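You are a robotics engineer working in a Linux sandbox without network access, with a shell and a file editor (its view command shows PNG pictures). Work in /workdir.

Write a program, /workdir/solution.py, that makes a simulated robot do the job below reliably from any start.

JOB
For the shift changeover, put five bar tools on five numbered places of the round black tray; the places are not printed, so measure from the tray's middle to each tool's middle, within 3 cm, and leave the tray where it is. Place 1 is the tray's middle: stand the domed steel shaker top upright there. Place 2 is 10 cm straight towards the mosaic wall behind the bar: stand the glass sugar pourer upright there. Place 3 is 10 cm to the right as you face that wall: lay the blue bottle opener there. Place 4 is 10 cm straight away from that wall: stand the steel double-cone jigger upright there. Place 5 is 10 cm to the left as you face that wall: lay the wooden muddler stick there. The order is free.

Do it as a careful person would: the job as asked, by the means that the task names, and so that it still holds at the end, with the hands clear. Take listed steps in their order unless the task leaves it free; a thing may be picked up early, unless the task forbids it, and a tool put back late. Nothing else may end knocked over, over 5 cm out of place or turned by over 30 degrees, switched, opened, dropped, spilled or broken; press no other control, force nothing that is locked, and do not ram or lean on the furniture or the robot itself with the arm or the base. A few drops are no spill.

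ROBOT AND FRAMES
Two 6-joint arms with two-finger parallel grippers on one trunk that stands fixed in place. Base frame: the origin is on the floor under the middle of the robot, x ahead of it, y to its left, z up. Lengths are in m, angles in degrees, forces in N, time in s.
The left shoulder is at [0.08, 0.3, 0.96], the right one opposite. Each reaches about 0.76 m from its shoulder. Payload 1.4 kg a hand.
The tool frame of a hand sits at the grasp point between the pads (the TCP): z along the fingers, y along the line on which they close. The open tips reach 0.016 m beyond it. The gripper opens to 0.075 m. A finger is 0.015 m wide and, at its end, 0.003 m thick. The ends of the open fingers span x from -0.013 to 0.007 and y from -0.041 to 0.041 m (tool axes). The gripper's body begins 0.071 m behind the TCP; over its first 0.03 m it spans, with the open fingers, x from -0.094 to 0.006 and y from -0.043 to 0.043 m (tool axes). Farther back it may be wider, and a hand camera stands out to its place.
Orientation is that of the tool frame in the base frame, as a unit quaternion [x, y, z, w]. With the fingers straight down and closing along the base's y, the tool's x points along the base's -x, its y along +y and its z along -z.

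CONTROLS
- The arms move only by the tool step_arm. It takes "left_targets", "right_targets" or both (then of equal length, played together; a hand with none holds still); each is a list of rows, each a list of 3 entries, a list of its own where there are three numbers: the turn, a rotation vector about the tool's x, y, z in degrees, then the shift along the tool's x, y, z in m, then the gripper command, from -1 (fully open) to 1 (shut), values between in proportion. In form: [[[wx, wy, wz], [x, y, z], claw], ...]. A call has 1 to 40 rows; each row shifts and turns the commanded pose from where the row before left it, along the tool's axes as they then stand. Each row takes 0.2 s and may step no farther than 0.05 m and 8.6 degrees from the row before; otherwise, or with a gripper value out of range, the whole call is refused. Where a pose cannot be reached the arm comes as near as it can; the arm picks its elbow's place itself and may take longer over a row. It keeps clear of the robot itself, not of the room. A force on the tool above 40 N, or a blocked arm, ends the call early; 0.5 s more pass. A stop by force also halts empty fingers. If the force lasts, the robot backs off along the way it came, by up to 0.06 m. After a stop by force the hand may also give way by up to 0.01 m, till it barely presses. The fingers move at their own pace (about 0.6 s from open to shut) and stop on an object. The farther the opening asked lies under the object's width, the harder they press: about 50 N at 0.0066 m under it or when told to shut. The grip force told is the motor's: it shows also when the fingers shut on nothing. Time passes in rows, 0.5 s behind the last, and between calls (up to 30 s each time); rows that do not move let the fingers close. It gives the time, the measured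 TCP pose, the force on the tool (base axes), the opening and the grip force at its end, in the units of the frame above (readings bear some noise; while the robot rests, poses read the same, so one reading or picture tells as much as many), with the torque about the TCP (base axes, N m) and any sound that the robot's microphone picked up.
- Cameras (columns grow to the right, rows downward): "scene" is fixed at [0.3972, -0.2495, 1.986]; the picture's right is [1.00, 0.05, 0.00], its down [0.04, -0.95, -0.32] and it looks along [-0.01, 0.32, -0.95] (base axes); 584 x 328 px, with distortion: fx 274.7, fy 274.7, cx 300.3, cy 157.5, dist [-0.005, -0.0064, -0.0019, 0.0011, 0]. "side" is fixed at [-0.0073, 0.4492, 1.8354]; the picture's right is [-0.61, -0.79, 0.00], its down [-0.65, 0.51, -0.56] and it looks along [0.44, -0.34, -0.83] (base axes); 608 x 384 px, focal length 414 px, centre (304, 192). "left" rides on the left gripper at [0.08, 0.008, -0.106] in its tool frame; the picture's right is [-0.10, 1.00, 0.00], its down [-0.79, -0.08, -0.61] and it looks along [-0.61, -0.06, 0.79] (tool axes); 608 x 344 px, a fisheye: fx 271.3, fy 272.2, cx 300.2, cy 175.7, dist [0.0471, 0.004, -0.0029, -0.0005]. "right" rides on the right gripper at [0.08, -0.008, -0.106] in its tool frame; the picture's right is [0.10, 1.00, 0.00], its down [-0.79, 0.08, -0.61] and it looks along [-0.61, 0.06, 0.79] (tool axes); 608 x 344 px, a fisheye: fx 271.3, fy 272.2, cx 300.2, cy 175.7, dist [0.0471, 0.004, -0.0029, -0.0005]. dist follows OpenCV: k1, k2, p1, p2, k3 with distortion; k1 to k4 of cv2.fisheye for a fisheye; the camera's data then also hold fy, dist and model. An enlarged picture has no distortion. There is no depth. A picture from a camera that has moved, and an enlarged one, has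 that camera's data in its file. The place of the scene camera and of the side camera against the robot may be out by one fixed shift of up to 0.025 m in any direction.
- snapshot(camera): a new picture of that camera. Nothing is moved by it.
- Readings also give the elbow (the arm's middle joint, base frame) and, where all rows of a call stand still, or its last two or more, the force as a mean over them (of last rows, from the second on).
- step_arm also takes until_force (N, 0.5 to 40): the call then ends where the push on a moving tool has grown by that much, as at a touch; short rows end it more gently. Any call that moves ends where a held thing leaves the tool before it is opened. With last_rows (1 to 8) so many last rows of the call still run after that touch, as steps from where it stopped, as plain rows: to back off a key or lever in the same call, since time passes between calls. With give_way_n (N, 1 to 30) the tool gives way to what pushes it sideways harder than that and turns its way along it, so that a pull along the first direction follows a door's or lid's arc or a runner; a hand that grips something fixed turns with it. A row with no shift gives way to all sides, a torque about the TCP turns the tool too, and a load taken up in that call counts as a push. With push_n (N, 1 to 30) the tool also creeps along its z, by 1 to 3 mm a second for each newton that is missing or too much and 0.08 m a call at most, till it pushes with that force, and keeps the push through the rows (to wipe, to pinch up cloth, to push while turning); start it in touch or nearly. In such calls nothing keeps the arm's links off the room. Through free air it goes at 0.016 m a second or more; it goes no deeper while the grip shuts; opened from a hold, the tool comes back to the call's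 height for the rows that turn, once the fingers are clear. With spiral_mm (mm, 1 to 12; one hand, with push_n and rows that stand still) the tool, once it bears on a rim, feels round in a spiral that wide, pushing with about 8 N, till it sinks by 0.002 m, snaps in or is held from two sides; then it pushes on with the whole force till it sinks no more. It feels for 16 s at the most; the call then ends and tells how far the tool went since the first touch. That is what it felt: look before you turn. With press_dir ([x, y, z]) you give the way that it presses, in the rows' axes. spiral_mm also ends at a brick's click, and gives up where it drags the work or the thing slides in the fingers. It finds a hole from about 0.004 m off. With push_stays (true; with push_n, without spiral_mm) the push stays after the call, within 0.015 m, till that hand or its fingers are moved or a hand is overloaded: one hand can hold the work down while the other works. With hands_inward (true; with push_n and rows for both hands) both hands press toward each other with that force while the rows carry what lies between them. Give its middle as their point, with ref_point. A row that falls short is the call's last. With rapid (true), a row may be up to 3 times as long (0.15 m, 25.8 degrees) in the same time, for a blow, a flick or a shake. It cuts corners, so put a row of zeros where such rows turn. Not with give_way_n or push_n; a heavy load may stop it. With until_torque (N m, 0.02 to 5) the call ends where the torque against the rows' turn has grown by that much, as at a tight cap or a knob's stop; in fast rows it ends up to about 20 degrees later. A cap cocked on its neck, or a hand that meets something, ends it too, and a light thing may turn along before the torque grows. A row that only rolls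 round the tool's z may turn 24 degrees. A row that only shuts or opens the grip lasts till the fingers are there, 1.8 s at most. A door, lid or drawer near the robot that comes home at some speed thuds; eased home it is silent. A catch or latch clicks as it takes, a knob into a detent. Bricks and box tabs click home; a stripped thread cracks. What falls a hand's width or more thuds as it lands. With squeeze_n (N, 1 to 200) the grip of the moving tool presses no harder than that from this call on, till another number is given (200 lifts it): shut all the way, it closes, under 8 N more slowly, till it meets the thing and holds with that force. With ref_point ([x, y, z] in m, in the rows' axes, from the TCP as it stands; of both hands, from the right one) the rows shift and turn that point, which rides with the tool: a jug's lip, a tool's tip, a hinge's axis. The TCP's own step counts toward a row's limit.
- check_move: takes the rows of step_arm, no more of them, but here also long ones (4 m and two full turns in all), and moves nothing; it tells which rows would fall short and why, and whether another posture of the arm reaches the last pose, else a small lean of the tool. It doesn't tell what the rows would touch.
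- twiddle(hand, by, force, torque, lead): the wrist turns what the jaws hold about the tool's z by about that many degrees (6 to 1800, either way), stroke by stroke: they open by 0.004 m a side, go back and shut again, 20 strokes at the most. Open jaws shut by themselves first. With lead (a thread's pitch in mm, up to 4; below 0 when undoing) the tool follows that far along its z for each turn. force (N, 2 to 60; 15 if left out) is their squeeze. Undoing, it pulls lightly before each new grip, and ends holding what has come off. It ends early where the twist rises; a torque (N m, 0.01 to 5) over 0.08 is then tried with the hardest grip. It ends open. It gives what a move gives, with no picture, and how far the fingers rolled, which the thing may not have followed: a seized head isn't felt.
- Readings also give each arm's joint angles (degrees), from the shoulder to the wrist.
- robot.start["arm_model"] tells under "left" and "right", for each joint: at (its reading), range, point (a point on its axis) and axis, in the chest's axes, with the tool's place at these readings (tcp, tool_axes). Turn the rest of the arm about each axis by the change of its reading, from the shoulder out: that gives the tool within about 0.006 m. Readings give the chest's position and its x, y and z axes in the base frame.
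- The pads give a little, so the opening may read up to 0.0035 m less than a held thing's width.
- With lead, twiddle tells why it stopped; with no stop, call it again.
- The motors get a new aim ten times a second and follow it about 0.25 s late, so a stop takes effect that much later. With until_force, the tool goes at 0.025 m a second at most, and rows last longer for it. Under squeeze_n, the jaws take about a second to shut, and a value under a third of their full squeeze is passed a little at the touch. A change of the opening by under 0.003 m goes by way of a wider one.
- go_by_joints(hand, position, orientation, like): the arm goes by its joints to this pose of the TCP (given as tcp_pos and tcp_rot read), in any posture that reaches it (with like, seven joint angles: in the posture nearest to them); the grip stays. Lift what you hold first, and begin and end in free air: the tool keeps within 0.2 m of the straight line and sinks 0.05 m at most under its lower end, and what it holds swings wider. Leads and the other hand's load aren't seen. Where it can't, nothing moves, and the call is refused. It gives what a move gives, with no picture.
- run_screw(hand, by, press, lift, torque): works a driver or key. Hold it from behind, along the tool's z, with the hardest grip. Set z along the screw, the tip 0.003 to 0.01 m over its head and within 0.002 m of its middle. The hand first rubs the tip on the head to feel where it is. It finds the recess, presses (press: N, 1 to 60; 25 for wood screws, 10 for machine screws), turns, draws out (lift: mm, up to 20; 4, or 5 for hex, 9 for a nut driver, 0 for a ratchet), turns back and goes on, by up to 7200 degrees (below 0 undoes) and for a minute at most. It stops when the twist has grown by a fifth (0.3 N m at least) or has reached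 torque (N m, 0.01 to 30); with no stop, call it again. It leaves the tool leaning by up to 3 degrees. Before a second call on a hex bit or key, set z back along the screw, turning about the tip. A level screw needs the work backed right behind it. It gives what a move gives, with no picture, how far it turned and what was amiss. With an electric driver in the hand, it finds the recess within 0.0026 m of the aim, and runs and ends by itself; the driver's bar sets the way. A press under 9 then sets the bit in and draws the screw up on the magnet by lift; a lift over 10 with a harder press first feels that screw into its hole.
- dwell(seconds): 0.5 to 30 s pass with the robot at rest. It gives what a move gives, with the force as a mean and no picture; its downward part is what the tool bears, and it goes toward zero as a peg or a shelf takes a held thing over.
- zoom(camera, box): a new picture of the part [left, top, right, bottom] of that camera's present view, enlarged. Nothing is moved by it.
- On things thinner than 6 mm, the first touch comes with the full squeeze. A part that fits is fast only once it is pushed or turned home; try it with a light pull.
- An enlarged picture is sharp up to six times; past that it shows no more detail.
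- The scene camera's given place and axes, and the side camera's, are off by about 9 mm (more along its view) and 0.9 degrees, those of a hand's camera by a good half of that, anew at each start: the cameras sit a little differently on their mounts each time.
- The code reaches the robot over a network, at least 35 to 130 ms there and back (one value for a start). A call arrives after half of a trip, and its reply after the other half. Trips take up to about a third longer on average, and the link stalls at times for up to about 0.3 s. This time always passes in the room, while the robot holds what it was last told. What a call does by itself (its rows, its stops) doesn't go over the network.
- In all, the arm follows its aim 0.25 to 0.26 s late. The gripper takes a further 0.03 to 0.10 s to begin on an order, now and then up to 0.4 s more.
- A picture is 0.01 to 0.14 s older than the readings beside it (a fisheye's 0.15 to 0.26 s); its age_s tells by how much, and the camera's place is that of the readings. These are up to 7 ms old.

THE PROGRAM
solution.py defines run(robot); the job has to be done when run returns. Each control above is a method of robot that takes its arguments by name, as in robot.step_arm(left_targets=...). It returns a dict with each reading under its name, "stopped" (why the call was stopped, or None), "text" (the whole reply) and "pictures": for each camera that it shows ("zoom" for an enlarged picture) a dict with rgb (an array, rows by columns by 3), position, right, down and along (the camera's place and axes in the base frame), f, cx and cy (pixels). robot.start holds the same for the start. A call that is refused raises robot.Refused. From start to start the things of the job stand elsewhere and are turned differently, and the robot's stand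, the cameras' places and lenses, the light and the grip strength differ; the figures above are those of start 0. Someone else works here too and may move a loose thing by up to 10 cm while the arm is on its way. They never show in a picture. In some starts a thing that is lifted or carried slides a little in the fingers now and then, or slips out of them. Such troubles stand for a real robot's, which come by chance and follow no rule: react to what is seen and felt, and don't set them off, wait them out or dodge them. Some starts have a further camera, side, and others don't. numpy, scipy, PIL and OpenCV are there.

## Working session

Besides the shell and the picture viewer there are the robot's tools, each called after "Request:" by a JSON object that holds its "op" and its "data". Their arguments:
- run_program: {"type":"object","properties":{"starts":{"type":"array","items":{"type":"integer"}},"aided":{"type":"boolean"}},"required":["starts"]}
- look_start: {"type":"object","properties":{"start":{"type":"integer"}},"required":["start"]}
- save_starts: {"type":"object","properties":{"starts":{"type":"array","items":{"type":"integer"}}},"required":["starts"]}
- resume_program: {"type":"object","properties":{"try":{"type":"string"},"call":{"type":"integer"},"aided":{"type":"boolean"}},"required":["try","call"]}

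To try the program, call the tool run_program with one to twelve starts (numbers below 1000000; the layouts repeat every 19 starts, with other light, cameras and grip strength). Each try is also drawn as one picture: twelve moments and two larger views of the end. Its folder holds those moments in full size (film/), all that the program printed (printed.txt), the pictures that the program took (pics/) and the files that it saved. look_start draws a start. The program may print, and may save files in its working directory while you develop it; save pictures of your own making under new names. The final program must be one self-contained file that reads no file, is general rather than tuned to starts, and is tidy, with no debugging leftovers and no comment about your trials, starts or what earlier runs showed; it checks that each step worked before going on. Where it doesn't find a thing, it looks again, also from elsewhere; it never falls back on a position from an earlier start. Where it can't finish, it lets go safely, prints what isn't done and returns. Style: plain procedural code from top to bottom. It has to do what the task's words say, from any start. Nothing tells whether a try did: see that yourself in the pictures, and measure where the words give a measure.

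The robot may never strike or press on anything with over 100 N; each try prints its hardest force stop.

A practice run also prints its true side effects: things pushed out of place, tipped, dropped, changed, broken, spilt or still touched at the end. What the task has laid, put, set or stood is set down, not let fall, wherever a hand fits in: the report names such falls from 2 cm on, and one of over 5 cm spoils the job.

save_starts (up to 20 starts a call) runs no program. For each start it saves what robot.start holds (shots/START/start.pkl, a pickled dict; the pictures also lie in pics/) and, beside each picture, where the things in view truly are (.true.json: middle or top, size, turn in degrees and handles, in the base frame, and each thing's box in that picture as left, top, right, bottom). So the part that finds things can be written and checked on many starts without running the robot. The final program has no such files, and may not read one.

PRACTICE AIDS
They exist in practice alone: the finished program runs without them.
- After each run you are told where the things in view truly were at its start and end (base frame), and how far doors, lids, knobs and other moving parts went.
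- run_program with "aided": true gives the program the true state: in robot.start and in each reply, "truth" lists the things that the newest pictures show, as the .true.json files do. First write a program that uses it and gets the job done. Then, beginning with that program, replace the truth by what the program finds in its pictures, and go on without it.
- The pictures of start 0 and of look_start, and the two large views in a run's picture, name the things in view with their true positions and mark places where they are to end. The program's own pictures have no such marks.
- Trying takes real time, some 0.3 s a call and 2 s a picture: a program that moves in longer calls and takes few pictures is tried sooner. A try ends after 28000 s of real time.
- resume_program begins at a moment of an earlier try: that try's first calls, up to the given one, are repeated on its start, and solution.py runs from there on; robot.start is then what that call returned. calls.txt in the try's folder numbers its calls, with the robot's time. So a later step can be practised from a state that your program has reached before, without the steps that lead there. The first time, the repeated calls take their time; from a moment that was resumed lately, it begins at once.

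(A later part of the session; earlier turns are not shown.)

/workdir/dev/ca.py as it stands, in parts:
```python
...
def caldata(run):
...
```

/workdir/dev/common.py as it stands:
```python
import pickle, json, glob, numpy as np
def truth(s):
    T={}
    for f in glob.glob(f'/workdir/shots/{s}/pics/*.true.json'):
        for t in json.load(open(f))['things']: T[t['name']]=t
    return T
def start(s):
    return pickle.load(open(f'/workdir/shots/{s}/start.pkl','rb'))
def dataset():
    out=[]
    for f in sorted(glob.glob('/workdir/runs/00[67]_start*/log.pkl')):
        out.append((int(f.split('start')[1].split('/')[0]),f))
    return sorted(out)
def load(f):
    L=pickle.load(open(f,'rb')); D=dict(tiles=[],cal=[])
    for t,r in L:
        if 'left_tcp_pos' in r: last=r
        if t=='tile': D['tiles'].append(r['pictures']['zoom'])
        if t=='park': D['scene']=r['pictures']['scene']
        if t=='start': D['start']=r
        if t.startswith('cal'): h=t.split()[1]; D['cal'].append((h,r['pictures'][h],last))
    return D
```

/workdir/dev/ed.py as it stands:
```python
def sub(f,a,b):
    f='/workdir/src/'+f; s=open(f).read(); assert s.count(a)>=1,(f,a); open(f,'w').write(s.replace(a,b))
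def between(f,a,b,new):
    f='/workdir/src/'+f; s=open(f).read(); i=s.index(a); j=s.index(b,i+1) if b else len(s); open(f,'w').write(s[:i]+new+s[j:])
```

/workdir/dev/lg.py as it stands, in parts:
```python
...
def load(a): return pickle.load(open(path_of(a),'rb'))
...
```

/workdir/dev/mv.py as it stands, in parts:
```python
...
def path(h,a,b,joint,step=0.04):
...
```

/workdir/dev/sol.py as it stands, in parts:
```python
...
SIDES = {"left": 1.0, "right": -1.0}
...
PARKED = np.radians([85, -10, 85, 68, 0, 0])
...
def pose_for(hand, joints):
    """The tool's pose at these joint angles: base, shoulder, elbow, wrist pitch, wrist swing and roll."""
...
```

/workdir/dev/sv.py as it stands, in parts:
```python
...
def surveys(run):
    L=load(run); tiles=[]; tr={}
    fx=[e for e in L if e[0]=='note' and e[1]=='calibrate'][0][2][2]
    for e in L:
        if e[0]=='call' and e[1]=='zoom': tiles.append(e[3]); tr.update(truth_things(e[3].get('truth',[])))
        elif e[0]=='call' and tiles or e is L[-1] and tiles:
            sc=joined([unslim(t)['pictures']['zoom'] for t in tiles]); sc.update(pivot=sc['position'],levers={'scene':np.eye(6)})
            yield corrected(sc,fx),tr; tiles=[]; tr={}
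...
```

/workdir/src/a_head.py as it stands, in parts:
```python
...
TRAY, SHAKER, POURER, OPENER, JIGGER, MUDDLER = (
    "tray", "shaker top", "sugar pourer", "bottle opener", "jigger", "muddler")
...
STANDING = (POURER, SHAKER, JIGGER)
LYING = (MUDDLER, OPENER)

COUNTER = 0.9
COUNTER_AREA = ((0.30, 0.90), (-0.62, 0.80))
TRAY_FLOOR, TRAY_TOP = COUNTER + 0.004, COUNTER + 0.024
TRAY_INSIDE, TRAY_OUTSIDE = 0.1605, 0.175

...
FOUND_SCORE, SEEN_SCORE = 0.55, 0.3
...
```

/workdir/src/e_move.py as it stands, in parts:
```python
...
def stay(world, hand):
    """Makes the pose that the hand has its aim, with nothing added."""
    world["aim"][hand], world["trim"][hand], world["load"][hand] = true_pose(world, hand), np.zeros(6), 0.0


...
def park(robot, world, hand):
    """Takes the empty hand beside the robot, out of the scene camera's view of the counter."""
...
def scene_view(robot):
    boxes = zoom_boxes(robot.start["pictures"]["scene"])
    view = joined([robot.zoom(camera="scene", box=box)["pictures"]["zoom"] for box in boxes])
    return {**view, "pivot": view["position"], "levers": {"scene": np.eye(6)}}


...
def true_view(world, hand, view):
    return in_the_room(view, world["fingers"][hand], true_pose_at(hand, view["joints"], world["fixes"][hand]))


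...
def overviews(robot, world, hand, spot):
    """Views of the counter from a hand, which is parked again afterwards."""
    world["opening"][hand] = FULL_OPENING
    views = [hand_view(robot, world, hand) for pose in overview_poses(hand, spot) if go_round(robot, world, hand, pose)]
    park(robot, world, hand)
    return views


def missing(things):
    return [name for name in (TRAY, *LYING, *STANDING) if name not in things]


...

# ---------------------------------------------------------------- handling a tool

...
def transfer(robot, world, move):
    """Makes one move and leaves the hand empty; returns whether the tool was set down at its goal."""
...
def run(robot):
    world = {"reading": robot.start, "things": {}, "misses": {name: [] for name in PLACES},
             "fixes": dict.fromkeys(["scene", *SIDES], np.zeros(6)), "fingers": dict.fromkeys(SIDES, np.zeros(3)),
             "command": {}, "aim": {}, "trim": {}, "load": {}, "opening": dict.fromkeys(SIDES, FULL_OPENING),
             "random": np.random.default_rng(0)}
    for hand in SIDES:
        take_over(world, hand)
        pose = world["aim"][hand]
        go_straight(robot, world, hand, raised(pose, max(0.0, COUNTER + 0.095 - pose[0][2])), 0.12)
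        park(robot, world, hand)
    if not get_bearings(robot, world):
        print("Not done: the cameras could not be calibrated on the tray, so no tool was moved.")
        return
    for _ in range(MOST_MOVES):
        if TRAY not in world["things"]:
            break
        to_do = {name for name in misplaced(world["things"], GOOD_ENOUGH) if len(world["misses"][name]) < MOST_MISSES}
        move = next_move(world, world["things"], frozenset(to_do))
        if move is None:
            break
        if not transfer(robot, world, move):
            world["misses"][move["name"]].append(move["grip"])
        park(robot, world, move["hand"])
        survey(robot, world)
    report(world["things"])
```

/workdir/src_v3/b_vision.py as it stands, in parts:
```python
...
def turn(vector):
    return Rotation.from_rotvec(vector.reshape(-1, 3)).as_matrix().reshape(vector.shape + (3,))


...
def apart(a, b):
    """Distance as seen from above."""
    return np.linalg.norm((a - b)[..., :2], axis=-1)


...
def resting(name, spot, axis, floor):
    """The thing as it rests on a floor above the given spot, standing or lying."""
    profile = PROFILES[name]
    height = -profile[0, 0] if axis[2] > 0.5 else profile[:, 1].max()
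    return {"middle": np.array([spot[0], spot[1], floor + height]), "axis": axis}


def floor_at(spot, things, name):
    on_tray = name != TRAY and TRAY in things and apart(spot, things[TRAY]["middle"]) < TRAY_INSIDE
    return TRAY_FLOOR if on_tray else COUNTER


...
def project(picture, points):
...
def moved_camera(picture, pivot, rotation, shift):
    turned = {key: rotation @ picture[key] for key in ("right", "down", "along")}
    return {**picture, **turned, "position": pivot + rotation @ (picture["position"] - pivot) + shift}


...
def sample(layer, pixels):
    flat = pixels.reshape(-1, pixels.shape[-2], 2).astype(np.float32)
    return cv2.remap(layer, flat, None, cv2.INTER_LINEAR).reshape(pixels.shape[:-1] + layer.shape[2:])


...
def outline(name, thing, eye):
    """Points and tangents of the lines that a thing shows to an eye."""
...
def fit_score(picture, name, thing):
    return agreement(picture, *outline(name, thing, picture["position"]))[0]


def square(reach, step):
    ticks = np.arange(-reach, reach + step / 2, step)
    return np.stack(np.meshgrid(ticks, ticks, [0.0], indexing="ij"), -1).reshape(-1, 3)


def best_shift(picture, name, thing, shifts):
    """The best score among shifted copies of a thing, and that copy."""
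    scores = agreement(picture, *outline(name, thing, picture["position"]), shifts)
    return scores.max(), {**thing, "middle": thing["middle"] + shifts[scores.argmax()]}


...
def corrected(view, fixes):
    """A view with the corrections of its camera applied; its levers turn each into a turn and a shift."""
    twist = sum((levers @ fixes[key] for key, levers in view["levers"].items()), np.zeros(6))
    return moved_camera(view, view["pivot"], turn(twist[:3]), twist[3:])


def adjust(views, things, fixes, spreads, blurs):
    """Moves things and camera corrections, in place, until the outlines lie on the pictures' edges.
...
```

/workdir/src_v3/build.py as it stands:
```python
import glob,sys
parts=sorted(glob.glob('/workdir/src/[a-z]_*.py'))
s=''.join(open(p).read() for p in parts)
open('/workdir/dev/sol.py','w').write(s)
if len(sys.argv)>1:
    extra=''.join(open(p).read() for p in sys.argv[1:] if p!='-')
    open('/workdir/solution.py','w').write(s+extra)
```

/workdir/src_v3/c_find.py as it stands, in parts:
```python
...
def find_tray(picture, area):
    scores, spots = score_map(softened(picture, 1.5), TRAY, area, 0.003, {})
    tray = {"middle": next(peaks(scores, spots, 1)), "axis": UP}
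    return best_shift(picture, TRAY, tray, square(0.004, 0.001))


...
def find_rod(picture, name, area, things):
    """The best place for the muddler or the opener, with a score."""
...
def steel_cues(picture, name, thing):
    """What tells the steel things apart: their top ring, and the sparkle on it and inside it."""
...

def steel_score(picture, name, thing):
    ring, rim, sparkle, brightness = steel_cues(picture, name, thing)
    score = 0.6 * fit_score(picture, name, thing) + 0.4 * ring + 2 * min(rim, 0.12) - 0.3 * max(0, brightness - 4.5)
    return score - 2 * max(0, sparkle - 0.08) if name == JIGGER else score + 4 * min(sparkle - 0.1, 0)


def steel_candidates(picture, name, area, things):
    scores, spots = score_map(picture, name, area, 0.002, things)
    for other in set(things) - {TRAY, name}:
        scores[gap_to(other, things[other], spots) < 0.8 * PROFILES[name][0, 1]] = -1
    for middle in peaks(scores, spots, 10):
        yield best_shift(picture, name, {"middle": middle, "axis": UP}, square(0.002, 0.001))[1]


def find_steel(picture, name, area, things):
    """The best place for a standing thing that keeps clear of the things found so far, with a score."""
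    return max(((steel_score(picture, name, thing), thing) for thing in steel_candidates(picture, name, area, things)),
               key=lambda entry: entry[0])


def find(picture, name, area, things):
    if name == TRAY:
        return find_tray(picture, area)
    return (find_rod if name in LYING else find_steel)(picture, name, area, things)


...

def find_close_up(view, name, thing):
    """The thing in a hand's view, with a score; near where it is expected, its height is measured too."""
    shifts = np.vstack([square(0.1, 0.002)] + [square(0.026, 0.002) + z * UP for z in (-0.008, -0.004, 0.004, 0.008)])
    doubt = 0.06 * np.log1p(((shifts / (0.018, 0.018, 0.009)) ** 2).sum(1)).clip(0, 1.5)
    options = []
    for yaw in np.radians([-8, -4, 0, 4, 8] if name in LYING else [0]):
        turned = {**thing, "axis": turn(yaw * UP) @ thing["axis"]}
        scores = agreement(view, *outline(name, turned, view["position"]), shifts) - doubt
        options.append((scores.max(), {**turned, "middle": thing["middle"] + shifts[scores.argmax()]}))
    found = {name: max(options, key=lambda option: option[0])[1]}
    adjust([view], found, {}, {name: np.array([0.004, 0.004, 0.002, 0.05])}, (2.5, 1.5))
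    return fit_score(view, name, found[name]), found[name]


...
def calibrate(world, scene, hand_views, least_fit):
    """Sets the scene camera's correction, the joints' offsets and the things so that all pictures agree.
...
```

```bash
cd /workdir/src; cat d_plan.py
```

```text
# ---------------------------------------------------------------- the arms' geometry
# A pose is a pair (position, axes); both may be stacked.

def tool_axes(yaw, tilt, roll=0.0):
    """Fingers tilted from straight down toward the given heading."""
    angles = np.stack(np.broadcast_arrays(yaw, np.pi - tilt, roll), -1)
    return Rotation.from_euler("ZYZ", angles.reshape(-1, 3)).as_matrix().reshape(angles.shape[:-1] + (3, 3))


def shoulder(hand):
    return SHOULDER_AXIS * (1, SIDES[hand], 1)


def pose_for(hand, joints):
    """The tool's pose at these joint angles: base, shoulder, elbow, wrist pitch, wrist swing and roll."""
    base, upper, elbow, wrist, swing, roll = np.moveaxis(joints, -1, 0)
    pitch = upper + elbow + wrist
    links = ((SHOULDER_OUT, np.pi / 2), (UPPER_ARM, upper), (FOREARM, upper + elbow - FOREARM_BEND), (WRIST, pitch))
    ahead, high = [sum(length * part(angle) for length, angle in links)[..., None] for part in (np.sin, np.cos)]
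    axes = turn(base[..., None] * UP) @ turn(pitch[..., None] * (0, 1, 0)) @ turn(swing[..., None] * (-1, 0, 0))
    axes = axes @ turn(roll[..., None] * UP)
    return shoulder(hand) + ahead * level(base) + high * UP - axes @ WRIST_IN_TOOL, axes


def joints_for(hand, pose):
    """Joint angles for a pose; where it lies too far off, the elbow is straight."""
    position, axes = pose
    wrist = position + axes @ WRIST_IN_TOOL - shoulder(hand)
    base = yaw_of(wrist)
    out, fingers = level(base), axes[..., 2]
    swing = np.arcsin(np.clip((fingers * level(base + np.pi / 2)).sum(-1), -1, 1))
    pitch = np.arctan2((fingers * out).sum(-1), fingers[..., 2]) % (2 * np.pi)
    ahead = (wrist * out).sum(-1) - SHOULDER_OUT - WRIST * np.sin(pitch)
    high = wrist[..., 2] - WRIST * np.cos(pitch)
    bend = np.arccos(np.clip((ahead ** 2 + high ** 2 - UPPER_ARM ** 2 - FOREARM ** 2) / (2 * UPPER_ARM * FOREARM), -1, 1))
    upper = np.arctan2(ahead, high) - np.arctan2(FOREARM * np.sin(bend), UPPER_ARM + FOREARM * np.cos(bend))
    x = np.cos(pitch)[..., None] * out - np.sin(pitch)[..., None] * UP
    roll = np.arctan2((axes[..., 0] * np.cross(fingers, x)).sum(-1), (axes[..., 0] * x).sum(-1))
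    elbow = bend + FOREARM_BEND
    return np.stack([base, upper, elbow, pitch - upper - elbow, swing, roll], -1)


def drift(hand, offsets):
    return pose_for(hand, HOME + offsets)[0] - pose_for(hand, HOME)[0]


def true_pose_at(hand, joints, offsets):
    """Where the tool truly is while the joints read so."""
    position, axes = pose_for(hand, joints + offsets)
    return position - drift(hand, offsets), axes


def readings_at(hand, pose, offsets):
    """What the joints read while the tool truly has this pose."""
    return joints_for(hand, (pose[0] + drift(hand, offsets), pose[1])) - offsets


def offset_levers(hand, joints):
    """How the tool turns and shifts (six rows, base axes) for a small offset of each joint (six columns)."""
    positions, axes = true_pose_at(hand, joints, 1e-5 * np.eye(7, 6, -1))
    return np.hstack([Rotation.from_matrix(axes[1:] @ axes[0].T).as_rotvec(), positions[1:] - positions[0]]).T / 1e-5


def strain(world, hand, pose):
    """The cost of true poses for the arm: it grows steeply near the limits of the joints."""
    joints = readings_at(hand, pose, world["fixes"][hand])
    room = np.minimum(joints - JOINT_LOW, JOINT_HIGH - joints) / np.radians([3, 3, 9, 3, 3, 3])
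    return 2 / np.maximum(room.min(-1), 0.1) ** 2 + 0.5 * joints[..., 4] ** 2


def hand_balls(opening):
    """Balls that cover the hand at this opening; for stacked openings, stacked."""
    spread = np.multiply.outer(opening, (0, 0.5, 0, 0))[..., None, :]
    fingers = [(FINGER_BALLS + spread) * (1, side, 1, 1) for side in (1, -1)]
    return np.concatenate([*fingers, HAND_BALLS + 0 * spread], -2)


def held_balls(name, thing, pose):
    """Balls in the tool frame that cover the surface of a held thing."""
    first, last = ends_of(name)
    profile, axis = PROFILES[name], thing["axis"]
    across = unit(np.cross(axis, (0.1, 0.2, 0.3)))
    around = turn(np.arange(8)[:, None] * np.pi / 4 * axis) @ across
    rings = [thing["middle"] + s * axis + np.interp(s, *profile[:, :2].T, right=radius_of(name)) * around
             for s in np.linspace(first, last, int((last - first) / 0.03) + 2)]
    return np.pad((np.vstack(rings) - pose[0]) @ pose[1], ((0, 0), (0, 1)), constant_values=0.002)


def placed_balls(pose, balls):
    """Centres and radii of the balls for stacked poses."""
    centres = pose[0][:, None] + balls[..., :3] @ pose[1].swapaxes(1, 2)
    return centres, np.broadcast_to(balls[..., 3], centres.shape[:2])


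def nearness(name, thing, centres, radii):
    """For each set of balls, the cost of its coming near a thing; the tray stands for the counter too."""
    offset = centres - thing["middle"]
    along = offset @ thing["axis"]
    aside = np.sqrt(np.maximum(np.einsum("ijk,ijk->ij", offset, offset) - along ** 2, 0))
    beyond = np.maximum(abs(along) - ends_of(name)[1], 0)
    if name == TRAY:
        rim = np.hypot(np.maximum(np.maximum(TRAY_INSIDE - aside, aside - TRAY_OUTSIDE), 0), beyond)
        floor = centres[..., 2] - np.where(aside < TRAY_OUTSIDE, TRAY_FLOOR, COUNTER)
        gaps = np.minimum(rim, floor + np.where(radii <= FINGER_BALLS[:, 3].max(), 0.025, 0))
    else:
        gaps = np.hypot(np.maximum(aside - np.interp(along, *envelope(name).T), 0), beyond)
    gap = (gaps - radii).min(1)
    return (np.maximum(0.035 - gap, 0) / 0.012) ** 2 + (np.maximum(0.008 - gap, 0) / 0.001) ** 2


def up_to(limit, cost):
    return np.where(cost < limit, cost, np.inf)


def envelope(name):
    """A thing's profile, filled out so that distances taken across it stay on the safe side."""
    ticks = np.linspace(*ends_of(name), 21)
    radii = np.interp(ticks, *PROFILES[name][:, :2].T, right=radius_of(name))
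    return np.column_stack([ticks, [radii[abs(ticks - tick) < 0.02].max() for tick in ticks]])


def pose_cost(world, hand, pose, balls, things):
    """The cost of stacked true poses: for the arm, and for coming near anything."""
    centres, radii = placed_balls(pose, balls)
    return strain(world, hand, pose) + sum(nearness(name, thing, centres, radii) for name, thing in things.items())


# ---------------------------------------------------------------- ways

def polar(hand, pose):
    wrist = pose[0] + pose[1] @ WRIST_IN_TOOL - shoulder(hand)
    return np.array([yaw_of(wrist), np.hypot(*wrist[:2]), wrist[2]])


def along_way(hand, way, shares):
    """Poses at these shares of a way: corners that are the wrist's polar place and the tool's turn so far."""
    start, end, corners = way
    ticks = np.linspace(0, 1, len(corners))
    bearing, far, high, turned = [np.interp(shares, ticks, column) for column in corners.T]
    axes = start[1] @ turn(turned[:, None] * Rotation.from_matrix(start[1].T @ end[1]).as_rotvec())
    return shoulder(hand) + far[:, None] * level(bearing) + high[:, None] * UP - axes @ WRIST_IN_TOOL, axes


def direct_way(hand, start, end):
    return start, end, np.array([[*polar(hand, start), 0], [*polar(hand, end), 1]])


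def find_way(world, hand, start, end, balls, things, keep_low=False):
    """The cheapest of many ways round or over the things, and whether it keeps clear of them."""
    first, last = direct_way(hand, start, end)[2]
    random = world["random"]
    best, best_cost, clear = None, np.inf, False
    for attempt in range(2000):
        if attempt >= 400 and clear:
            break
        if attempt >= 200 and attempt % (4 if clear else 2):
            corners = best[2] + random.normal(0, (0.04, 0.012, 0.008, 0.04), (4, 4)) * [[0], [1], [1], [0]]
        else:
            corners = first + np.c_[[0, random.uniform(0, 0.4), random.uniform(0.6, 1), 1]] * (last - first)
            corners[1:3] += min(attempt / 150, 1.0) * random.uniform((-0.1, -0.2, 0, -0.1), (0.1, 0.06, 0.2, 0.1), (2, 4))
        poses = along_way(hand, (start, end, corners), np.linspace(0, 1, 49))
        steps = np.linalg.norm(np.diff(poses[0], axis=0), axis=1)
        if steps.sum() < best_cost:
            costs = pose_cost(world, hand, poses, balls, things)
            too_high = np.maximum(poses[0][1:, 2] - end[0][2] - 0.028, 0) * keep_low
            cost = steps.sum() + (0.5 * np.maximum(costs[1:], costs[:-1]) + 25 * too_high) @ (steps + 1e-4)
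            if cost < best_cost:
                best, best_cost, clear = (start, end, corners), cost, costs[3:].max() < COST_OF_TOUCHING
    return best, clear


# ---------------------------------------------------------------- grasps and order

def backed(pose, distance=STAND_OFF):
    """The pose drawn back along the fingers and a little up."""
    return pose[0] + distance * unit(0.4 * UP - pose[1][..., 2]), pose[1]


def raised(pose, height=LIFT):
    return pose[0] + height * UP, pose[1]


def place_of(name, things):
    return things[TRAY]["middle"] + PLACES[name]


def put_at(name, spot, things):
    return resting(name, spot, UP if name in STANDING else WALLWARD, floor_at(spot, things, name))


def goal_of(name, things):
    """The muddler is aimed a little inside its place, so that its ends keep off the tray's rim."""
    return put_at(name, place_of(name, things) - (0.06 * PLACES[name] if name == MUDDLER else 0.0), things)


def grips_for(name):
    """The ways to hold a thing, as columns: side, way round, how far short of its grip point, tilt and cost."""
    flips, short, steepest = ((1, -1), 0.025, 54) if name in LYING else ((1,), 0.006, 90)
    tilts = np.radians(np.arange(steepest, -10, -3))
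    side, flip, short, tilt = np.array(list(itertools.product((1, -1), flips, (0, short), tilts))).T[..., None]
    return side, flip, short, tilt, 1.5 * (tilt - 0.4) ** 2 + 3.0 * (short > 0)


def doubts(world, name):
    """What each grip costs on top for being like one that has failed."""
    side, _, _, tilt, _ = grips_for(name)
    return sum(2 * (side == side[grip]) * np.exp(-((tilt - tilt[grip]) / 0.2) ** 2) for grip in world["misses"][name])


def stations(world, name, thing, placing):
    """All poses in which a hand may take a thing or leave it here: a row for each grip, a column for each heading."""
    side, flip, short, tilt, _ = grips_for(name)
    if name in STANDING:
        yaw, opening, cost = np.radians(np.arange(-100, 101, 10)), OPENING[name], 0.0
        forward, axis = level(yaw), UP
    elif placing:
        slant = np.radians([0, -8, 8] * 2)
        yaw, opening, cost = yaw_of(thing["axis"]) + slant + np.repeat([0, np.pi], 3), OPENING[name], 8 * abs(slant)
        forward = level(yaw)
        axis = flip[..., None] * forward
    else:
        skew, opening, cost = ROD_APPROACHES.T
        axis, forward = thing["axis"], flip[..., None] * thing["axis"]
        yaw = yaw_of(forward) + np.radians(skew)
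    axes = tool_axes(yaw, tilt)
    shape = axes.shape[:2]
    position = thing["middle"] + GRIP_AT[name] * axis - short[..., None] * forward + np.zeros(shape + (3,))
    if name in LYING:
        position[..., 2] += 0.003 + 0.016 * np.cos(tilt) + 0.007 * np.sin(abs(tilt)) - PROFILES[name][:, 1].max()
    pose = position, axes
    stages = (pose, raised(pose), backed(pose, STAND_OFF / 2), backed(pose))
    for hand, sign in SIDES.items():
        cost = cost + np.where(side == sign, up_to(3.5, np.max([strain(world, hand, stage) for stage in stages], 0)), 0)
    opening, reached = np.broadcast_to(opening, shape), np.isfinite(cost)
    balls = [placed_balls((p[reached], r[reached]), hand_balls(opening[reached])) for p, r in stages]
    return {"pose": pose, "opening": opening, "axis": np.broadcast_to(axis, position.shape), "cost": cost,
            "reached": reached, "balls": [np.concatenate(part, 1) for part in zip(*balls)]}


def room_between(name, thing, other, other_thing):
    spine = thing["middle"] + np.linspace(*ends_of(name), 15)[:, None] * thing["axis"]
    return gap_to(other, other_thing, spine).min() - radius_of(name)


def station_costs(world, name, thing, placing, things, memory):
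    """The stations for a thing and their costs among the other things; what is worked out is kept in memory."""
    key = (name, placing, thing["middle"].tobytes())
    if key not in memory:
        memory[key] = stations(world, name, thing, placing)
    table = memory[key]
    cost = table["cost"].copy()
    for other in things.keys() - {name}:
        pair = (other, things[other]["middle"].tobytes())
        if pair not in table:
            taken = placing and other != TRAY and room_between(name, thing, other, things[other]) < 0.005
            table[pair] = np.inf if taken else up_to(COST_OF_TOUCHING, nearness(other, things[other], *table["balls"]))
        cost[table["reached"]] += table[pair]
    return table, cost + (grips_for(name)[4] + doubts(world, name)) / 2


def best_move(world, name, goal, things, memory):
    """The cheapest single grasp that takes a thing to a goal."""
    picks, pick_costs = station_costs(world, name, things[name], False, things, memory)
    places, place_costs = station_costs(world, name, goal, True, things, memory)
    grip = (pick_costs.min(1) + place_costs.min(1)).argmin()
    pick, place = (grip, pick_costs[grip].argmin()), (grip, place_costs[grip].argmin())
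    return {"cost": pick_costs[pick] + place_costs[place], "name": name, "grip": grip,
            "hand": "left" if grips_for(name)[0][grip] > 0 else "right", "opening": picks["opening"][pick],
            "pick": tuple(part[pick] for part in picks["pose"]), "place": tuple(part[place] for part in places["pose"]),
            "goal": {"middle": goal["middle"], "axis": places["axis"][place]}}


def in_the_way(name, goal, things):
    """How many standing things a tool, or the hand behind it, would pass over on the straight way to a goal."""
    swept = np.linspace(things[name]["middle"], goal["middle"], 12) + np.linspace(-0.1, 0.03, 5)[:, None, None] * WALLWARD
    return sum(gap_to(other, things[other], swept).min() < 0.02 for other in (things.keys() - {name}) & set(STANDING))


def best_order(world, things, to_do, memory):
    """The cost and steps (name, whether to its place) of the cheapest order.

    A tool may be set aside, to make room or to change the grip; it is then left out of things.
    """
    key = (to_do, *((name, things[name]["middle"].tobytes()) for name in PLACES if name in things))
    if key in memory:
        return memory[key]
    options = [(COST_OF_FAILING * len(to_do), [])]
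    for name in sorted(to_do):
        goal = goal_of(name, things)
        placed = {**things, name: goal}
        places = station_costs(world, name, goal, True, things, memory)[1].min(1)
        if name in things:
            picks = station_costs(world, name, things[name], False, things, memory)[1].min(1)
            rest = {other: things[other] for other in things.keys() - {name}}
            steps = [((picks + places).min() + in_the_way(name, goal, things), True, placed),
                     (picks.min() + COST_OF_SETTING_ASIDE, False, rest)]
        else:
            steps = [(places.min(), True, placed)]
        for cost, final, after in steps:
            if np.isfinite(cost):
                later_cost, later = best_order(world, after, to_do - {name} if final else to_do, memory)
                options.append((cost + later_cost, [(name, final)] + later))
    memory[key] = min(options, key=lambda option: option[0])
    return memory[key]


def move_aside(world, name, things, to_do, memory):
    """The move to that free spot, on the tray or beside it, from which the rest goes best."""
    beside = [ahead * WALLWARD + aside * LEFTWARD for ahead in (-0.09, -0.02) for aside in (-0.4, -0.32, -0.25, 0.25, 0.32, 0.4)]
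    moves = [best_move(world, name, put_at(name, things[TRAY]["middle"] + offset, things), things, memory)
             for offset in [0.9 * place for place in PLACES.values()] + beside]
    for move in moves:
        if np.isfinite(move["cost"]):
            move["cost"] += best_order(world, {**things, name: move["goal"]}, to_do | {name}, memory)[0]
    return min(moves, key=lambda move: move["cost"])


def next_move(world, things, to_do):
    """The move to make now, or None if no tool can be brought nearer to its place."""
    memory = {}
    cost, steps = best_order(world, things, to_do, memory)
    if cost >= COST_OF_FAILING:
        for name in PLACES.keys() & things.keys() - to_do:
            cost, steps = min((cost, steps), best_order(world, things, to_do | {name}, memory))
    if not steps:
        return None
    name, final = steps[0]
    if final:
        return best_move(world, name, goal_of(name, things), things, memory)
    move = move_aside(world, name, things, to_do, memory)
    return move if np.isfinite(move["cost"]) else None
```

```bash
cd /workdir/dev; ls; echo; cat mv1.py; echo ------; cat mv2.py; echo ------; cat sv.py; echo ------; cat wrap.py; echo -----; cat st.py; ls /workdir; ls /workdir/runs 2>/dev/null | tail -50
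```

```text
ana1.pkl
ana1.py
ca.py
cal0.pkl
cal1.pkl
cands.pkl
col.py
common.py
cu.py
det.py
det2.py
det3.py
ed.py
ex5.py
ex5b.py
ex5c.py
ex5d.py
exp5.py
exp6.py
explore1.py
explore2.py
explore3.py
explore4.py
fa.py
fa2.py
fp.py
fp2.py
fp3.py
kin.py
lg.py
mkc.py
model.py
mos.py
mv.py
mv0.pkl
mv1.pkl
mv1.py
mv2.py
o0
o1
proj.py
pv0.pkl
pv1.pkl
reach.py
sl.py
sol.py
st.py
sv.py
sv2.py
sv3.py
t0.py
t1.py
t2.py
t3.pkl
t3.py
tc.py
te.py
te0.pkl
te1.pkl
te2.py
tf.py
tf2.py
tf3.py
tp.py
tt.py
tw.py
vis.py
wrap.py

"""scene candidates scored in the hand views"""
from sv import *
runs=[r for r in sorted(os.path.basename(os.path.dirname(f)) for f in glob.glob('/workdir/runs/*/log.pkl')) if r>'017']
out=[]
for run in runs[int(sys.argv[1])::2]:
    L=load(run); c=[e for e in L if e[0]=='note' and e[1]=='calibrate'][0][2]; W=dict(fixes=c[2],fingers=c[4])
    sc,T=next(surveys(run)); _,HV=caldata(run); V=[true_view(W,h,v) for h in SIDES for v in HV[h]]
    T={n:{**t,'middle':t['middle']+(.004,0,0)} for n,t in T.items()}
    for n in (*LYING,*STANDING):
        F={a:b for a,b in T.items() if a!=n}
        if n in STANDING: C=[(steel_score(sc,n,t),t) for t in steel_candidates(sc,n,COUNTER_AREA,F)]
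        else:
            C=[find(sc,n,COUNTER_AREA,F)]
            for col,spot,yaw in list(rod_candidates(sc,n,COUNTER_AREA))[1:]: C.append(find(sc,n,np.add.outer(spot[:2],(-.005,.005)),F))
        for s,t in C:
            row=[]
            for v in V:
                P,Tn=outline(n,t,v['position']); seen=sample(v['seen'],project(v,P)[None]).mean()
                row.append((seen,best_shift(v,n,t,square(.006,.002))[0],best_shift(v,n,t,square(.012,.002))[0],np.linalg.norm(v['position']-t['middle'])))
            out.append((run,n,s,apart(t['middle'],T[n]['middle']),t['middle'],np.array(row)))
    pickle.dump(out,open('mv%s.pkl'%sys.argv[1],'wb'))
------
import pickle,numpy as np
D=pickle.load(open('mv0.pkl','rb'))+pickle.load(open('mv1.pkl','rb'))
def q(x): return np.round(x,2).tolist()
for n in sorted({d[1] for d in D}):
    T=[d for d in D if d[1]==n and d[3]<.01]; F=[d for d in D if d[1]==n and d[3]>.04]
    print(n,len(T),len({d[0] for d in T}),len(F),'nviews',np.bincount([(d[5][:,0]>.8).sum() for d in T]))
    for lab,f in [('scene',lambda d:d[2]),('best6',lambda d:d[5][:,1].max()),('best12',lambda d:d[5][:,2].max()),('top2 6',lambda d:np.sort(d[5][:,1])[-2:].mean()),
        ('wmean',lambda d:(d[5][:,1]*w(d)).sum()/(w(d).sum()+1e-6)),('sc+best6',lambda d:(d[2]+d[5][:,1].max())/2),('sc+wmean',lambda d:(d[2]+(d[5][:,1]*w(d)).sum()/(w(d).sum()+1e-6))/2),('sc+top2',lambda d:(d[2]+np.sort(d[5][:,1])[-2:].mean())/2)]:
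        w=lambda d:d[5][:,0]**2/d[5][:,3]**2
        print('   %-9s'%lab,q(np.sort([f(d) for d in T])[:5]),q(np.sort([f(d) for d in F])[::-1][:5]))
------
"""all scene surveys of runs, with truth"""
from ca import *
import os
NM={'round tray':TRAY}
def truth_things(tr):
    T={}
    for t in tr:
        n=NM.get(t['name'],t['name'])
        if n in PROFILES: T[n]={'middle':np.array(t['centre']),'axis':level(np.radians(np.array(t['yaw']))) if n in LYING else UP,'tilt':t['tilt']}
    return T
def surveys(run):
    L=load(run); tiles=[]; tr={}
    fx=[e for e in L if e[0]=='note' and e[1]=='calibrate'][0][2][2]
    for e in L:
        if e[0]=='call' and e[1]=='zoom': tiles.append(e[3]); tr.update(truth_things(e[3].get('truth',[])))
        elif e[0]=='call' and tiles or e is L[-1] and tiles:
            sc=joined([unslim(t)['pictures']['zoom'] for t in tiles]); sc.update(pivot=sc['position'],levers={'scene':np.eye(6)})
            yield corrected(sc,fx),tr; tiles=[]; tr={}
if __name__=='__main__':
  runs=sorted(os.path.basename(os.path.dirname(f)) for f in glob.glob('/workdir/runs/%s_*/log.pkl'%sys.argv[2]))
  for run in runs[int(sys.argv[1])::2]:
    for i,(sc,T) in enumerate(surveys(run)):
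        if i not in(0,3,5): continue
        F={}; out=[]
        for n in (TRAY,*LYING,*STANDING):
            s,t=find(sc,n,COUNTER_AREA,F); F[n]=t
            out.append('%s %.2f %s'%(n[:4],s,mm((t['middle']-T[n]['middle'])[:2]) if n in T else '?'))
        print(run,i,' '.join(out),flush=True)
------


# ======== development logging (not part of the final program)
import pickle as _pk, time as _tm, traceback as _tb, copy as _cp
_LOG = []
class _Spy:
    def __init__(s, r): s.r = r; s.start = r.start; s.Refused = r.Refused
    def __getattr__(s, n):
        f = getattr(s.r, n)
        def g(**k):
            try: r = f(**k)
            except s.r.Refused as e:
                _LOG.append(('refused', n, k, str(e))); raise
            _LOG.append(('call', n, k, _slim(r))); return r
        return g
def _slim(r):
    r = dict(r); r['pictures'] = {c: {**p, 'rgb': cv2.imencode('.png', p['rgb'])[1].tobytes()} for c, p in (r.get('pictures') or {}).items()}
    return r
def _note(name, what):
    f = globals()[name]
    def g(*a, **k):
        _LOG.append(('enter', name)); t = _tm.process_time(); r = f(*a, **k)
        _LOG.append(('note', name, _cp.deepcopy(what(a, r)), _tm.process_time() - t)); return r
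    globals()[name] = g
_note('next_move', lambda a, r: (r, a[1]))
_note('find', lambda a, r: (a[1], r))
_note('find_close_up', lambda a, r: (a[1], a[2], r))
_note('find_fingers', lambda a, r: r)
_note('calibrate', lambda a, r: (r, a[0]['things'], a[0]['fixes'], a[0]['fixes'], a[0]['fingers']))
_note('survey', lambda a, r: a[1]['things'])
_note('search_from_hands', lambda a, r: a[1]['things'])
_note('find_way', lambda a, r: r[1])
_note('follow', lambda a, r: (a[2], a[3][1], true_pose(a[1], a[2]), a[1]['trim'][a[2]], r, a[1]['command'][a[2]], read_joints(a[1], a[2]), a[1]['load'][a[2]]))
for _n in ('look_closely', 'grip', 'carry'): _note(_n, lambda a, r: r is not None and (isinstance(r, tuple) or bool(r)))
_run = run
def run(robot):
    _LOG.append(('start', _slim(robot.start)))
    try: _run(_Spy(robot))
    except Exception: print(_tb.format_exc()[-900:])
    _pk.dump(_LOG, open('log.pkl', 'wb'))
-----
"""batch summary"""
from lg import *
import os
NM={'round tray':TRAY}
for f in sorted(glob.glob('/workdir/runs/%s_*/log.pkl'%sys.argv[1]),key=lambda f:(f.split('/')[3][:3],int(f.split('start')[1].split('/')[0]))):
    L=pickle.load(open(f,'rb')); n=0; ev=[]; T={}; moves=0; cur=''; low=1; T0=None
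    for e in L:
        if e[0]=='refused': ev.append('REFUSED '+e[3][:60])
        if e[0]=='call':
            n+=1; r=e[3]
            for t in r.get('truth') or []: T[NM.get(t['name'],t['name'])]=t
            if r.get('stopped'): ev.append('%d %s: %s'%(n,cur,r['stopped'][:62].replace('stopped in ','')))
            for k in r:
                if 'reach' in k or 'sound' in k or 'hear' in k: ev.append('%d %s %s'%(n,k[:30],str(r[k])[:30]))
        if e[0]=='note':
            k,v=e[1],e[2]
            if k=='next_move' and v[0]: moves+=1; cur=v[0]['name'][:4]
            if k=='find_close_up':
                d=v[2][1]['middle']-v[1]['middle']
                if v[2][0]<.42 or np.linalg.norm(d)>.014: ev.append('%d look %s %.2f %s'%(n,cur,v[2][0],mm(d)))
            if k=='search_from_hands': ev.append('%d HANDSEARCH'%n)
            if k in('calibrate','find_way','grip','carry') and not (v[0] if k=='calibrate' else v): ev.append('%d %s %s FAILED'%(n,cur,k))
    if T:
        err={a:np.hypot(*(np.array(T[a]['centre'])-T[TRAY]['centre']-PLACES[a])[:2]) for a in PLACES}
        s='worst %2d %s'%(1000*max(err.values()),max(err,key=err.get)[:4])+''.join(' TILT '+a for a in PLACES if T[a]['tilt']>3)
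    else: s=''
    print(f.split('/')[3],'moves',moves,s,' | '.join(ev))
dev
pics
runs
shots
solution.py
src
src_v1
src_v2
src_v3
start0
v
008_start1
009_start2
010_start2
010_start5
011_start2
011_start5
011_start9
012_start5
013_start5
014_start5
015_start5
016_start5
017_start11
017_start2
017_start4
017_start5
017_start6
017_start7
018_start12
018_start13
018_start15
018_start16
018_start18
018_start19
018_start20
018_start8
019_start38
019_start39
019_start40
019_start41
019_start42
019_start43
019_start44
019_start45
019_start46
019_start47
019_start48
019_start49
020_start50
020_start51
020_start52
020_start53
020_start54
020_start55
020_start56
020_start57
020_start58
020_start59
020_start60
020_start61
```

```bash
cd /workdir/dev; cat > mv3.py <<'EOF'
import pickle,numpy as np
D=pickle.load(open('mv0.pkl','rb'))+pickle.load(open('mv1.pkl','rb'))
def q(x): return np.round(x,2).tolist()
w=lambda d:d[5][:,0]**2/d[5][:,3]**2
wm=lambda d:(d[5][:,1]*w(d)).sum()/(w(d).sum()+1e-6)
for n in ['jigger','shaker top','sugar pourer']:
    T=[d for d in D if d[1]==n and d[3]<.01]; F=[d for d in D if d[1]==n and d[3]>.04]
    print(n, 'minw',min(w(d).sum() for d in T))
    for a,b in [(1,0),(.5,.5),(.5,.8),(.5,1),(.4,1),(.3,1),(0,1)]:
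        f=lambda d:a*d[2]+b*wm(d)
        marg=[max(f(d) for d in T if d[0]==r)-max([f(d) for d in F if d[0]==r]+[0]) for r in {d[0] for d in T}]
        print('  ',a,b,q(np.sort([f(d) for d in T])[:4]),q(np.sort([f(d) for d in F])[::-1][:4]),'margins',q(np.sort(marg)[:3]))
EOF
python mv3.py; python -c "
from sol import *
for h in SIDES: print(pose_for(h,PARKED*(SIDES[h],1,1,1,1,1))[0])"; cat ca.py | head -40; cat ed.py
```

```text
jigger minw 7.442315230435594
   1 0 [0.53, 0.72, 0.72, 0.74] [0.72, 0.71, 0.7, 0.69] margins [-0.19, 0.16, 0.19]
   0.5 0.5 [0.47, 0.56, 0.57, 0.58] [0.4, 0.39, 0.39, 0.39] margins [0.1, 0.25, 0.25]
   0.5 0.8 [0.59, 0.66, 0.7, 0.72] [0.43, 0.42, 0.42, 0.4] margins [0.22, 0.32, 0.34]
   0.5 1 [0.67, 0.72, 0.79, 0.8] [0.46, 0.44, 0.44, 0.42] margins [0.31, 0.37, 0.4]
   0.4 1 [0.61, 0.64, 0.71, 0.72] [0.4, 0.38, 0.37, 0.37] margins [0.32, 0.35, 0.39]
   0.3 1 [0.56, 0.56, 0.63, 0.64] [0.34, 0.33, 0.33, 0.31] margins [0.32, 0.33, 0.37]
   0 1 [0.33, 0.38, 0.39, 0.4] [0.22, 0.2, 0.19, 0.19] margins [0.2, 0.21, 0.22]
shaker top minw 21.892524770435095
   1 0 [0.7, 0.72, 0.77, 0.78] [0.49, 0.47, 0.43, 0.43] margins [0.31, 0.34, 0.37]
   0.5 0.5 [0.54, 0.58, 0.59, 0.6] [0.3, 0.29, 0.27, 0.26] margins [0.31, 0.32, 0.36]
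   0.5 0.8 [0.66, 0.71, 0.71, 0.72] [0.33, 0.32, 0.32, 0.28] margins [0.39, 0.42, 0.45]
   0.5 1 [0.73, 0.79, 0.79, 0.8] [0.35, 0.35, 0.34, 0.31] margins [0.44, 0.49, 0.5]
   0.4 1 [0.66, 0.71, 0.71, 0.71] [0.31, 0.31, 0.3, 0.3] margins [0.41, 0.43, 0.46]
   0.3 1 [0.59, 0.62, 0.63, 0.63] [0.28, 0.28, 0.26, 0.25] margins [0.37, 0.38, 0.41]
   0 1 [0.37, 0.38, 0.38, 0.39] [0.22, 0.2, 0.19, 0.19] margins [0.17, 0.23, 0.25]
sugar pourer minw 9.382255803079243
   1 0 [0.87, 0.92, 0.93, 0.93] [0.46, 0.42, 0.41, 0.4] margins [0.57, 0.62, 0.62]
   0.5 0.5 [0.67, 0.72, 0.73, 0.73] [0.32, 0.26, 0.23, 0.23] margins [0.49, 0.53, 0.53]
   0.5 0.8 [0.8, 0.86, 0.87, 0.88] [0.38, 0.28, 0.26, 0.26] margins [0.6, 0.65, 0.68]
   0.5 1 [0.9, 0.95, 0.96, 0.97] [0.43, 0.29, 0.28, 0.28] margins [0.67, 0.73, 0.76]
   0.4 1 [0.81, 0.85, 0.87, 0.87] [0.39, 0.25, 0.25, 0.25] margins [0.61, 0.66, 0.68]
   0.3 1 [0.72, 0.75, 0.77, 0.78] [0.35, 0.22, 0.21, 0.21] margins [0.55, 0.59, 0.61]
   0 1 [0.46, 0.46, 0.48, 0.48] [0.26, 0.23, 0.21, 0.19] margins [0.3, 0.33, 0.34]
[0.0865688  0.60368273 1.1227815 ]
[ 0.0865688  -0.60368273  1.1227815 ]
"""calibration data of runs (new logs) and of the old dataset"""
from cu import *
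import common
def caldata(run):
    L=load(run); tiles=[]; HV={h:[] for h in SIDES}
    for e in L:
        if e[0]=='call':
            if 't' in e[3]: last=e[3]
            if e[1]=='zoom': tiles.append(unslim(e[3])['pictures']['zoom'])
            if e[1]=='snapshot': h=e[2]['camera']; HV[h].append(hand_view(R(e[3]),{'reading':last},h))
        if e[0]=='note' and e[1]=='calibrate': break
    sc=joined(tiles); sc.update(pivot=sc['position'],levers={'scene':np.eye(6)}); return sc,HV
class R2:
    def __init__(s,h,p): s.r={'pictures':{h:p}}
    def snapshot(s,camera): return s.r
def olddata(f):
    D=common.load(f); sc=joined(D['tiles']); sc.update(pivot=sc['position'],levers={'scene':np.eye(6)})
    return sc,{h:[hand_view(R2(h,p),{'reading':r},h) for hh,p,r in D['cal'] if hh==h] for h in SIDES}
K=np.repeat([57.3,1000],3)
def per_view(h,views,T):
    fg=find_fingers(views); out=[]
    for v in views:
        w=in_the_room(v,fg,pose_for(h,v['joints'])); w['levers']={h:np.diag(np.repeat([.04,.005],3))}
        best=[]
        for seed in range(2):
            z,sh=rough_fix(h,[w],T,np.random.default_rng(seed)); fx={h:z-np.r_[0,0,0,sh]/.005}
            adjust([w],dict(T),fx,{h:np.repeat([3,6.],3)},(4,3,2,1.5)); c=corrected(w,fx)
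            best.append((np.mean([fit_score(c,n,T[n]) for n in T])+fit_score(c,TRAY,T[TRAY]),w['levers'][h]@fx[h]))
        out.append(max(best,key=lambda e:e[0]))
    return fg,out
if __name__=='__main__':
  for run in sys.argv[1:]:
    sc,HV=caldata(run); T=things_of(int(run.split('start')[1]))
    F=find_all(sc,{}); fx={'scene':np.zeros(6)}
    d=np.mean([F[n]['middle']-T[n]['middle'] for n in T],0); fx['scene'][3:]=-d
    adjust([sc],dict(T),fx,{'scene':np.repeat([.05,.05],3)},(8,6,4,3,2,1.5)); G=dict(T)
    adjust([sc],G,fx,{n:np.array([.01,.01,1e-5,.05]) for n in T},(2,1.5))
    print(run,'scene',fx['scene']*K,[mm((G[n]['middle']-T[n]['middle'])[:2]) for n in T])
    c=[e for e in load(run) if e[0]=='note' and e[1]=='calibrate'][0][2]; print('  est',c[3]['scene']*K)
    for h in SIDES:
def sub(f,a,b):
    f='/workdir/src/'+f; s=open(f).read(); assert s.count(a)>=1,(f,a); open(f,'w').write(s.replace(a,b))
def between(f,a,b,new):
    f='/workdir/src/'+f; s=open(f).read(); i=s.index(a); j=s.index(b,i+1) if b else len(s); open(f,'w').write(s[:i]+new+s[j:])
```

```bash
cd /workdir; rm -rf src_v4; cp -r src src_v4; cd dev; cat > e1.py <<'EOF'
from ed import *
between('c_find.py','def steel_score(','def steel_candidates(','''def steel_score(picture, name, thing):
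    ring, rim, sparkle, brightness = steel_cues(picture, name, thing)
    score = 0.6 * fit_score(picture, name, thing) + 0.4 * ring + 2 * min(rim, 0.12) - 0.3 * max(0, brightness - 4.5)
    return score - 2 * max(0, sparkle - 0.08) if name == JIGGER else score + 4 * min(sparkle - 0.1, 0)


def borne_out(score, views, name, thing):
    """A score with half of it replaced by the fit in the hands' views, which a lamp's reflection does not have."""
    fits, weights = [score / 2], [0.5]
    for view in views:
        shown = sample(view["seen"], project(view, outline(name, thing, view["position"])[0])).mean()
        fits.append(best_shift(view, name, thing, square(0.006, 0.002))[0])
        weights.append((shown / np.linalg.norm(view["position"] - thing["middle"])) ** 2)
    return score / 2 + np.average(fits, weights=weights)


''')
between('c_find.py','def find_steel(','def find_close_up(','''def find(picture, views, name, area, things):
    """The best place for a thing in an area of a picture, with a score; further views help to judge steel things."""
    if name == TRAY:
        return find_tray(picture, area)
    if name in LYING:
        return find_rod(picture, name, area, things)
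    return max(((borne_out(steel_score(picture, name, thing), views, name, thing), thing)
                for thing in steel_candidates(picture, name, area, things)), key=lambda entry: entry[0])


def find_in_views(views, name, things):
    """The thing where two of the hands' views agree on it, with the lower of their scores."""
    found = sorted((find(view, [], name, COUNTER_AREA, things) for view in views), key=lambda entry: -entry[0])
    agreed = [(score, thing) for (_, thing), (score, second) in itertools.combinations(found, 2)
              if apart(thing["middle"], second["middle"]) < 0.02]
    return max(agreed, key=lambda entry: entry[0], default=(0.0, None))


def missing(things):
    return [name for name in THINGS if name not in things]


def find_missing(things, scene, views, areas):
    """Adds the missing things that the scene camera, or else the hands' views, show in their areas."""
    for name in missing(things):
        if name in areas:
            score, thing = find(scene, views, name, areas[name], things)
            if score < FOUND_SCORE:
                score, thing = find_in_views(views, name, things)
            if score >= FOUND_SCORE:
                found = {name: resting(name, thing["middle"], thing["axis"], floor_at(thing["middle"], things, name))}
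                adjust([scene], found, {}, {name: np.array([0.004, 0.004, 1e-5, 0.05])}, (2, 1.5))
                things.update(found)


''')
sub('a_head.py','''LYING = (MUDDLER, OPENER)
''','''LYING = (MUDDLER, OPENER)
THINGS = (TRAY, *LYING, *STANDING)
''')
sub('a_head.py','''TRAY_FLOOR, TRAY_TOP = COUNTER + 0.004, COUNTER + 0.024
''','''ANYWHERE = dict.fromkeys(THINGS, COUNTER_AREA)
TRAY_FLOOR = COUNTER + 0.004
''')
sub('b_vision.py','''    return moved_camera(view, view["pivot"], turn(twist[:3]), twist[3:])''','''    return {**moved_camera(view, view["pivot"], turn(twist[:3]), twist[3:]), "levers": {}}''')
between('e_move.py','def missing(things)','# ---------------------------------------------------------------- handling a tool','''def search(robot, world):
    """Looks for missing things all over the counter, with the hands' cameras too, each time from somewhere else."""
    for _ in range(2):
        if missing(world["things"]):
            spot = np.r_[world["random"].uniform((0.5, -0.15), (0.6, 0.15)), COUNTER]
            views = [true_view(world, hand, view) for hand in SIDES for view in overviews(robot, world, hand, spot)]
            find_missing(world["things"], corrected(scene_view(robot), world["fixes"]), views, ANYWHERE)


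def survey(robot, world):
    """Finds the things anew: first where they are thought to be, then anywhere."""
    areas = {name: np.add.outer(thing["middle"][:2], (-0.024, 0.024)) for name, thing in world["things"].items()}
    world["things"] = {}
    find_missing(world["things"], corrected(scene_view(robot), world["fixes"]), [], areas)
    search(robot, world)


def get_bearings(robot, world):
    """Finds the things, calibrates the cameras and the hands on them and finds them again; returns whether it could."""
    for least_fit in (0.65, 0.55, 0.4):
        scene, world["things"] = scene_view(robot), {}
        find_missing(world["things"], corrected(scene, world["fixes"]), [], ANYWHERE)
        if TRAY not in world["things"]:
            search(robot, world)
        if TRAY in world["things"]:
            taken = {hand: overviews(robot, world, hand, world["things"][TRAY]["middle"]) for hand in SIDES}
            if all(taken.values()) and calibrate(world, scene, taken, least_fit):
                for hand in SIDES:
                    stay(world, hand)
                views, world["things"] = [true_view(world, hand, view) for hand in SIDES for view in taken[hand]], {}
                find_missing(world["things"], corrected(scene, world["fixes"]), views, ANYWHERE)
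                search(robot, world)
                return True
    return False


''')
sub('e_move.py','''        if not transfer(robot, world, move):
            world["misses"][move["name"]].append(move["grip"])
        park(robot, world, move["hand"])
        survey(robot, world)''','''        worked = transfer(robot, world, move)
        park(robot, world, move["hand"])
        if not worked:
            world["misses"][move["name"]].append(move["grip"])
            del world["things"][move["name"]]
        survey(robot, world)''')
EOF
python e1.py; cd ../src; grep -n TRAY_TOP *.py; python build.py; cd ../dev
sed -i "s/_note('find', lambda a, r: (a\[1\], r))/_note('find', lambda a, r: (a[2], r, len(a[1])))/; s/_note('search_from_hands', lambda a, r: a\[1\]\['things'\])/_note('overviews', lambda a, r: len(r))/" wrap.py; grep -n "_note(" wrap.py; grep -n "'find'" lg.py
cat > jt.py <<'EOF'
"""joint finding after calibration"""
from sv import *
import time
runs=[r for r in sorted(os.path.basename(os.path.dirname(f)) for f in glob.glob('/workdir/runs/*/log.pkl')) if r>'017']
for run in runs[int(sys.argv[1])::2]:
    L=load(run); c=[e for e in L if e[0]=='note' and e[1]=='calibrate'][0][2]; W=dict(fixes=c[2],fingers=c[4])
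    sc,T=next(surveys(run)); _,HV=caldata(run); V=[true_view(W,h,v) for h in SIDES for v in HV[h]]
    t0=time.process_time(); F={}; find_missing(F,sc,V,ANYWHERE); t1=time.process_time()-t0
    out=[]
    for n in STANDING:
        C=[(borne_out(steel_score(sc,n,t),V,n,t),apart(t['middle'],T[n]['middle'])) for t in steel_candidates(sc,n,COUNTER_AREA,{a:F[a] for a in THINGS[:THINGS.index(n)]})]
        out.append('%.2f/%.2f'%(max(s for s,d in C if d<.012),max(s for s,d in C if d>.03)))
    print(run,'%.1fs'%t1,max(round(1000*apart(F[n]['middle']-(.004,0,0),T[n]['middle'])) if n in F else 999 for n in THINGS),*out,flush=True)
EOF
(python jt.py 0 > o0 2>&1 &); python jt.py 1 > o1 2>&1; sleep 15; cat o0 o1
```

```text
19:def _note(name, what):
25:_note('next_move', lambda a, r: (r, a[1]))
26:_note('find', lambda a, r: (a[2], r, len(a[1])))
27:_note('find_close_up', lambda a, r: (a[1], a[2], r))
28:_note('find_fingers', lambda a, r: r)
29:_note('calibrate', lambda a, r: (r, a[0]['things'], a[0]['fixes'], a[0]['fixes'], a[0]['fingers']))
30:_note('survey', lambda a, r: a[1]['things'])
31:_note('overviews', lambda a, r: len(r))
32:_note('find_way', lambda a, r: r[1])
33:_note('follow', lambda a, r: (a[2], a[3][1], true_pose(a[1], a[2]), a[1]['trim'][a[2]], r, a[1]['command'][a[2]], read_joints(a[1], a[2]), a[1]['load'][a[2]]))
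34:for _n in ('look_closely', 'grip', 'carry'): _note(_n, lambda a, r: r is not None and (isinstance(r, tuple) or bool(r)))
31:            if k=='find' and (v[1][0]<0.7 or not moves and 0): print(n,'  find',v[0],'%.2f'%v[1][0],mm(v[1][1]['middle']))
Still running in the background as job /tmp/bash_jobs.1000/f4953bd065f9 (pid 2435).
```

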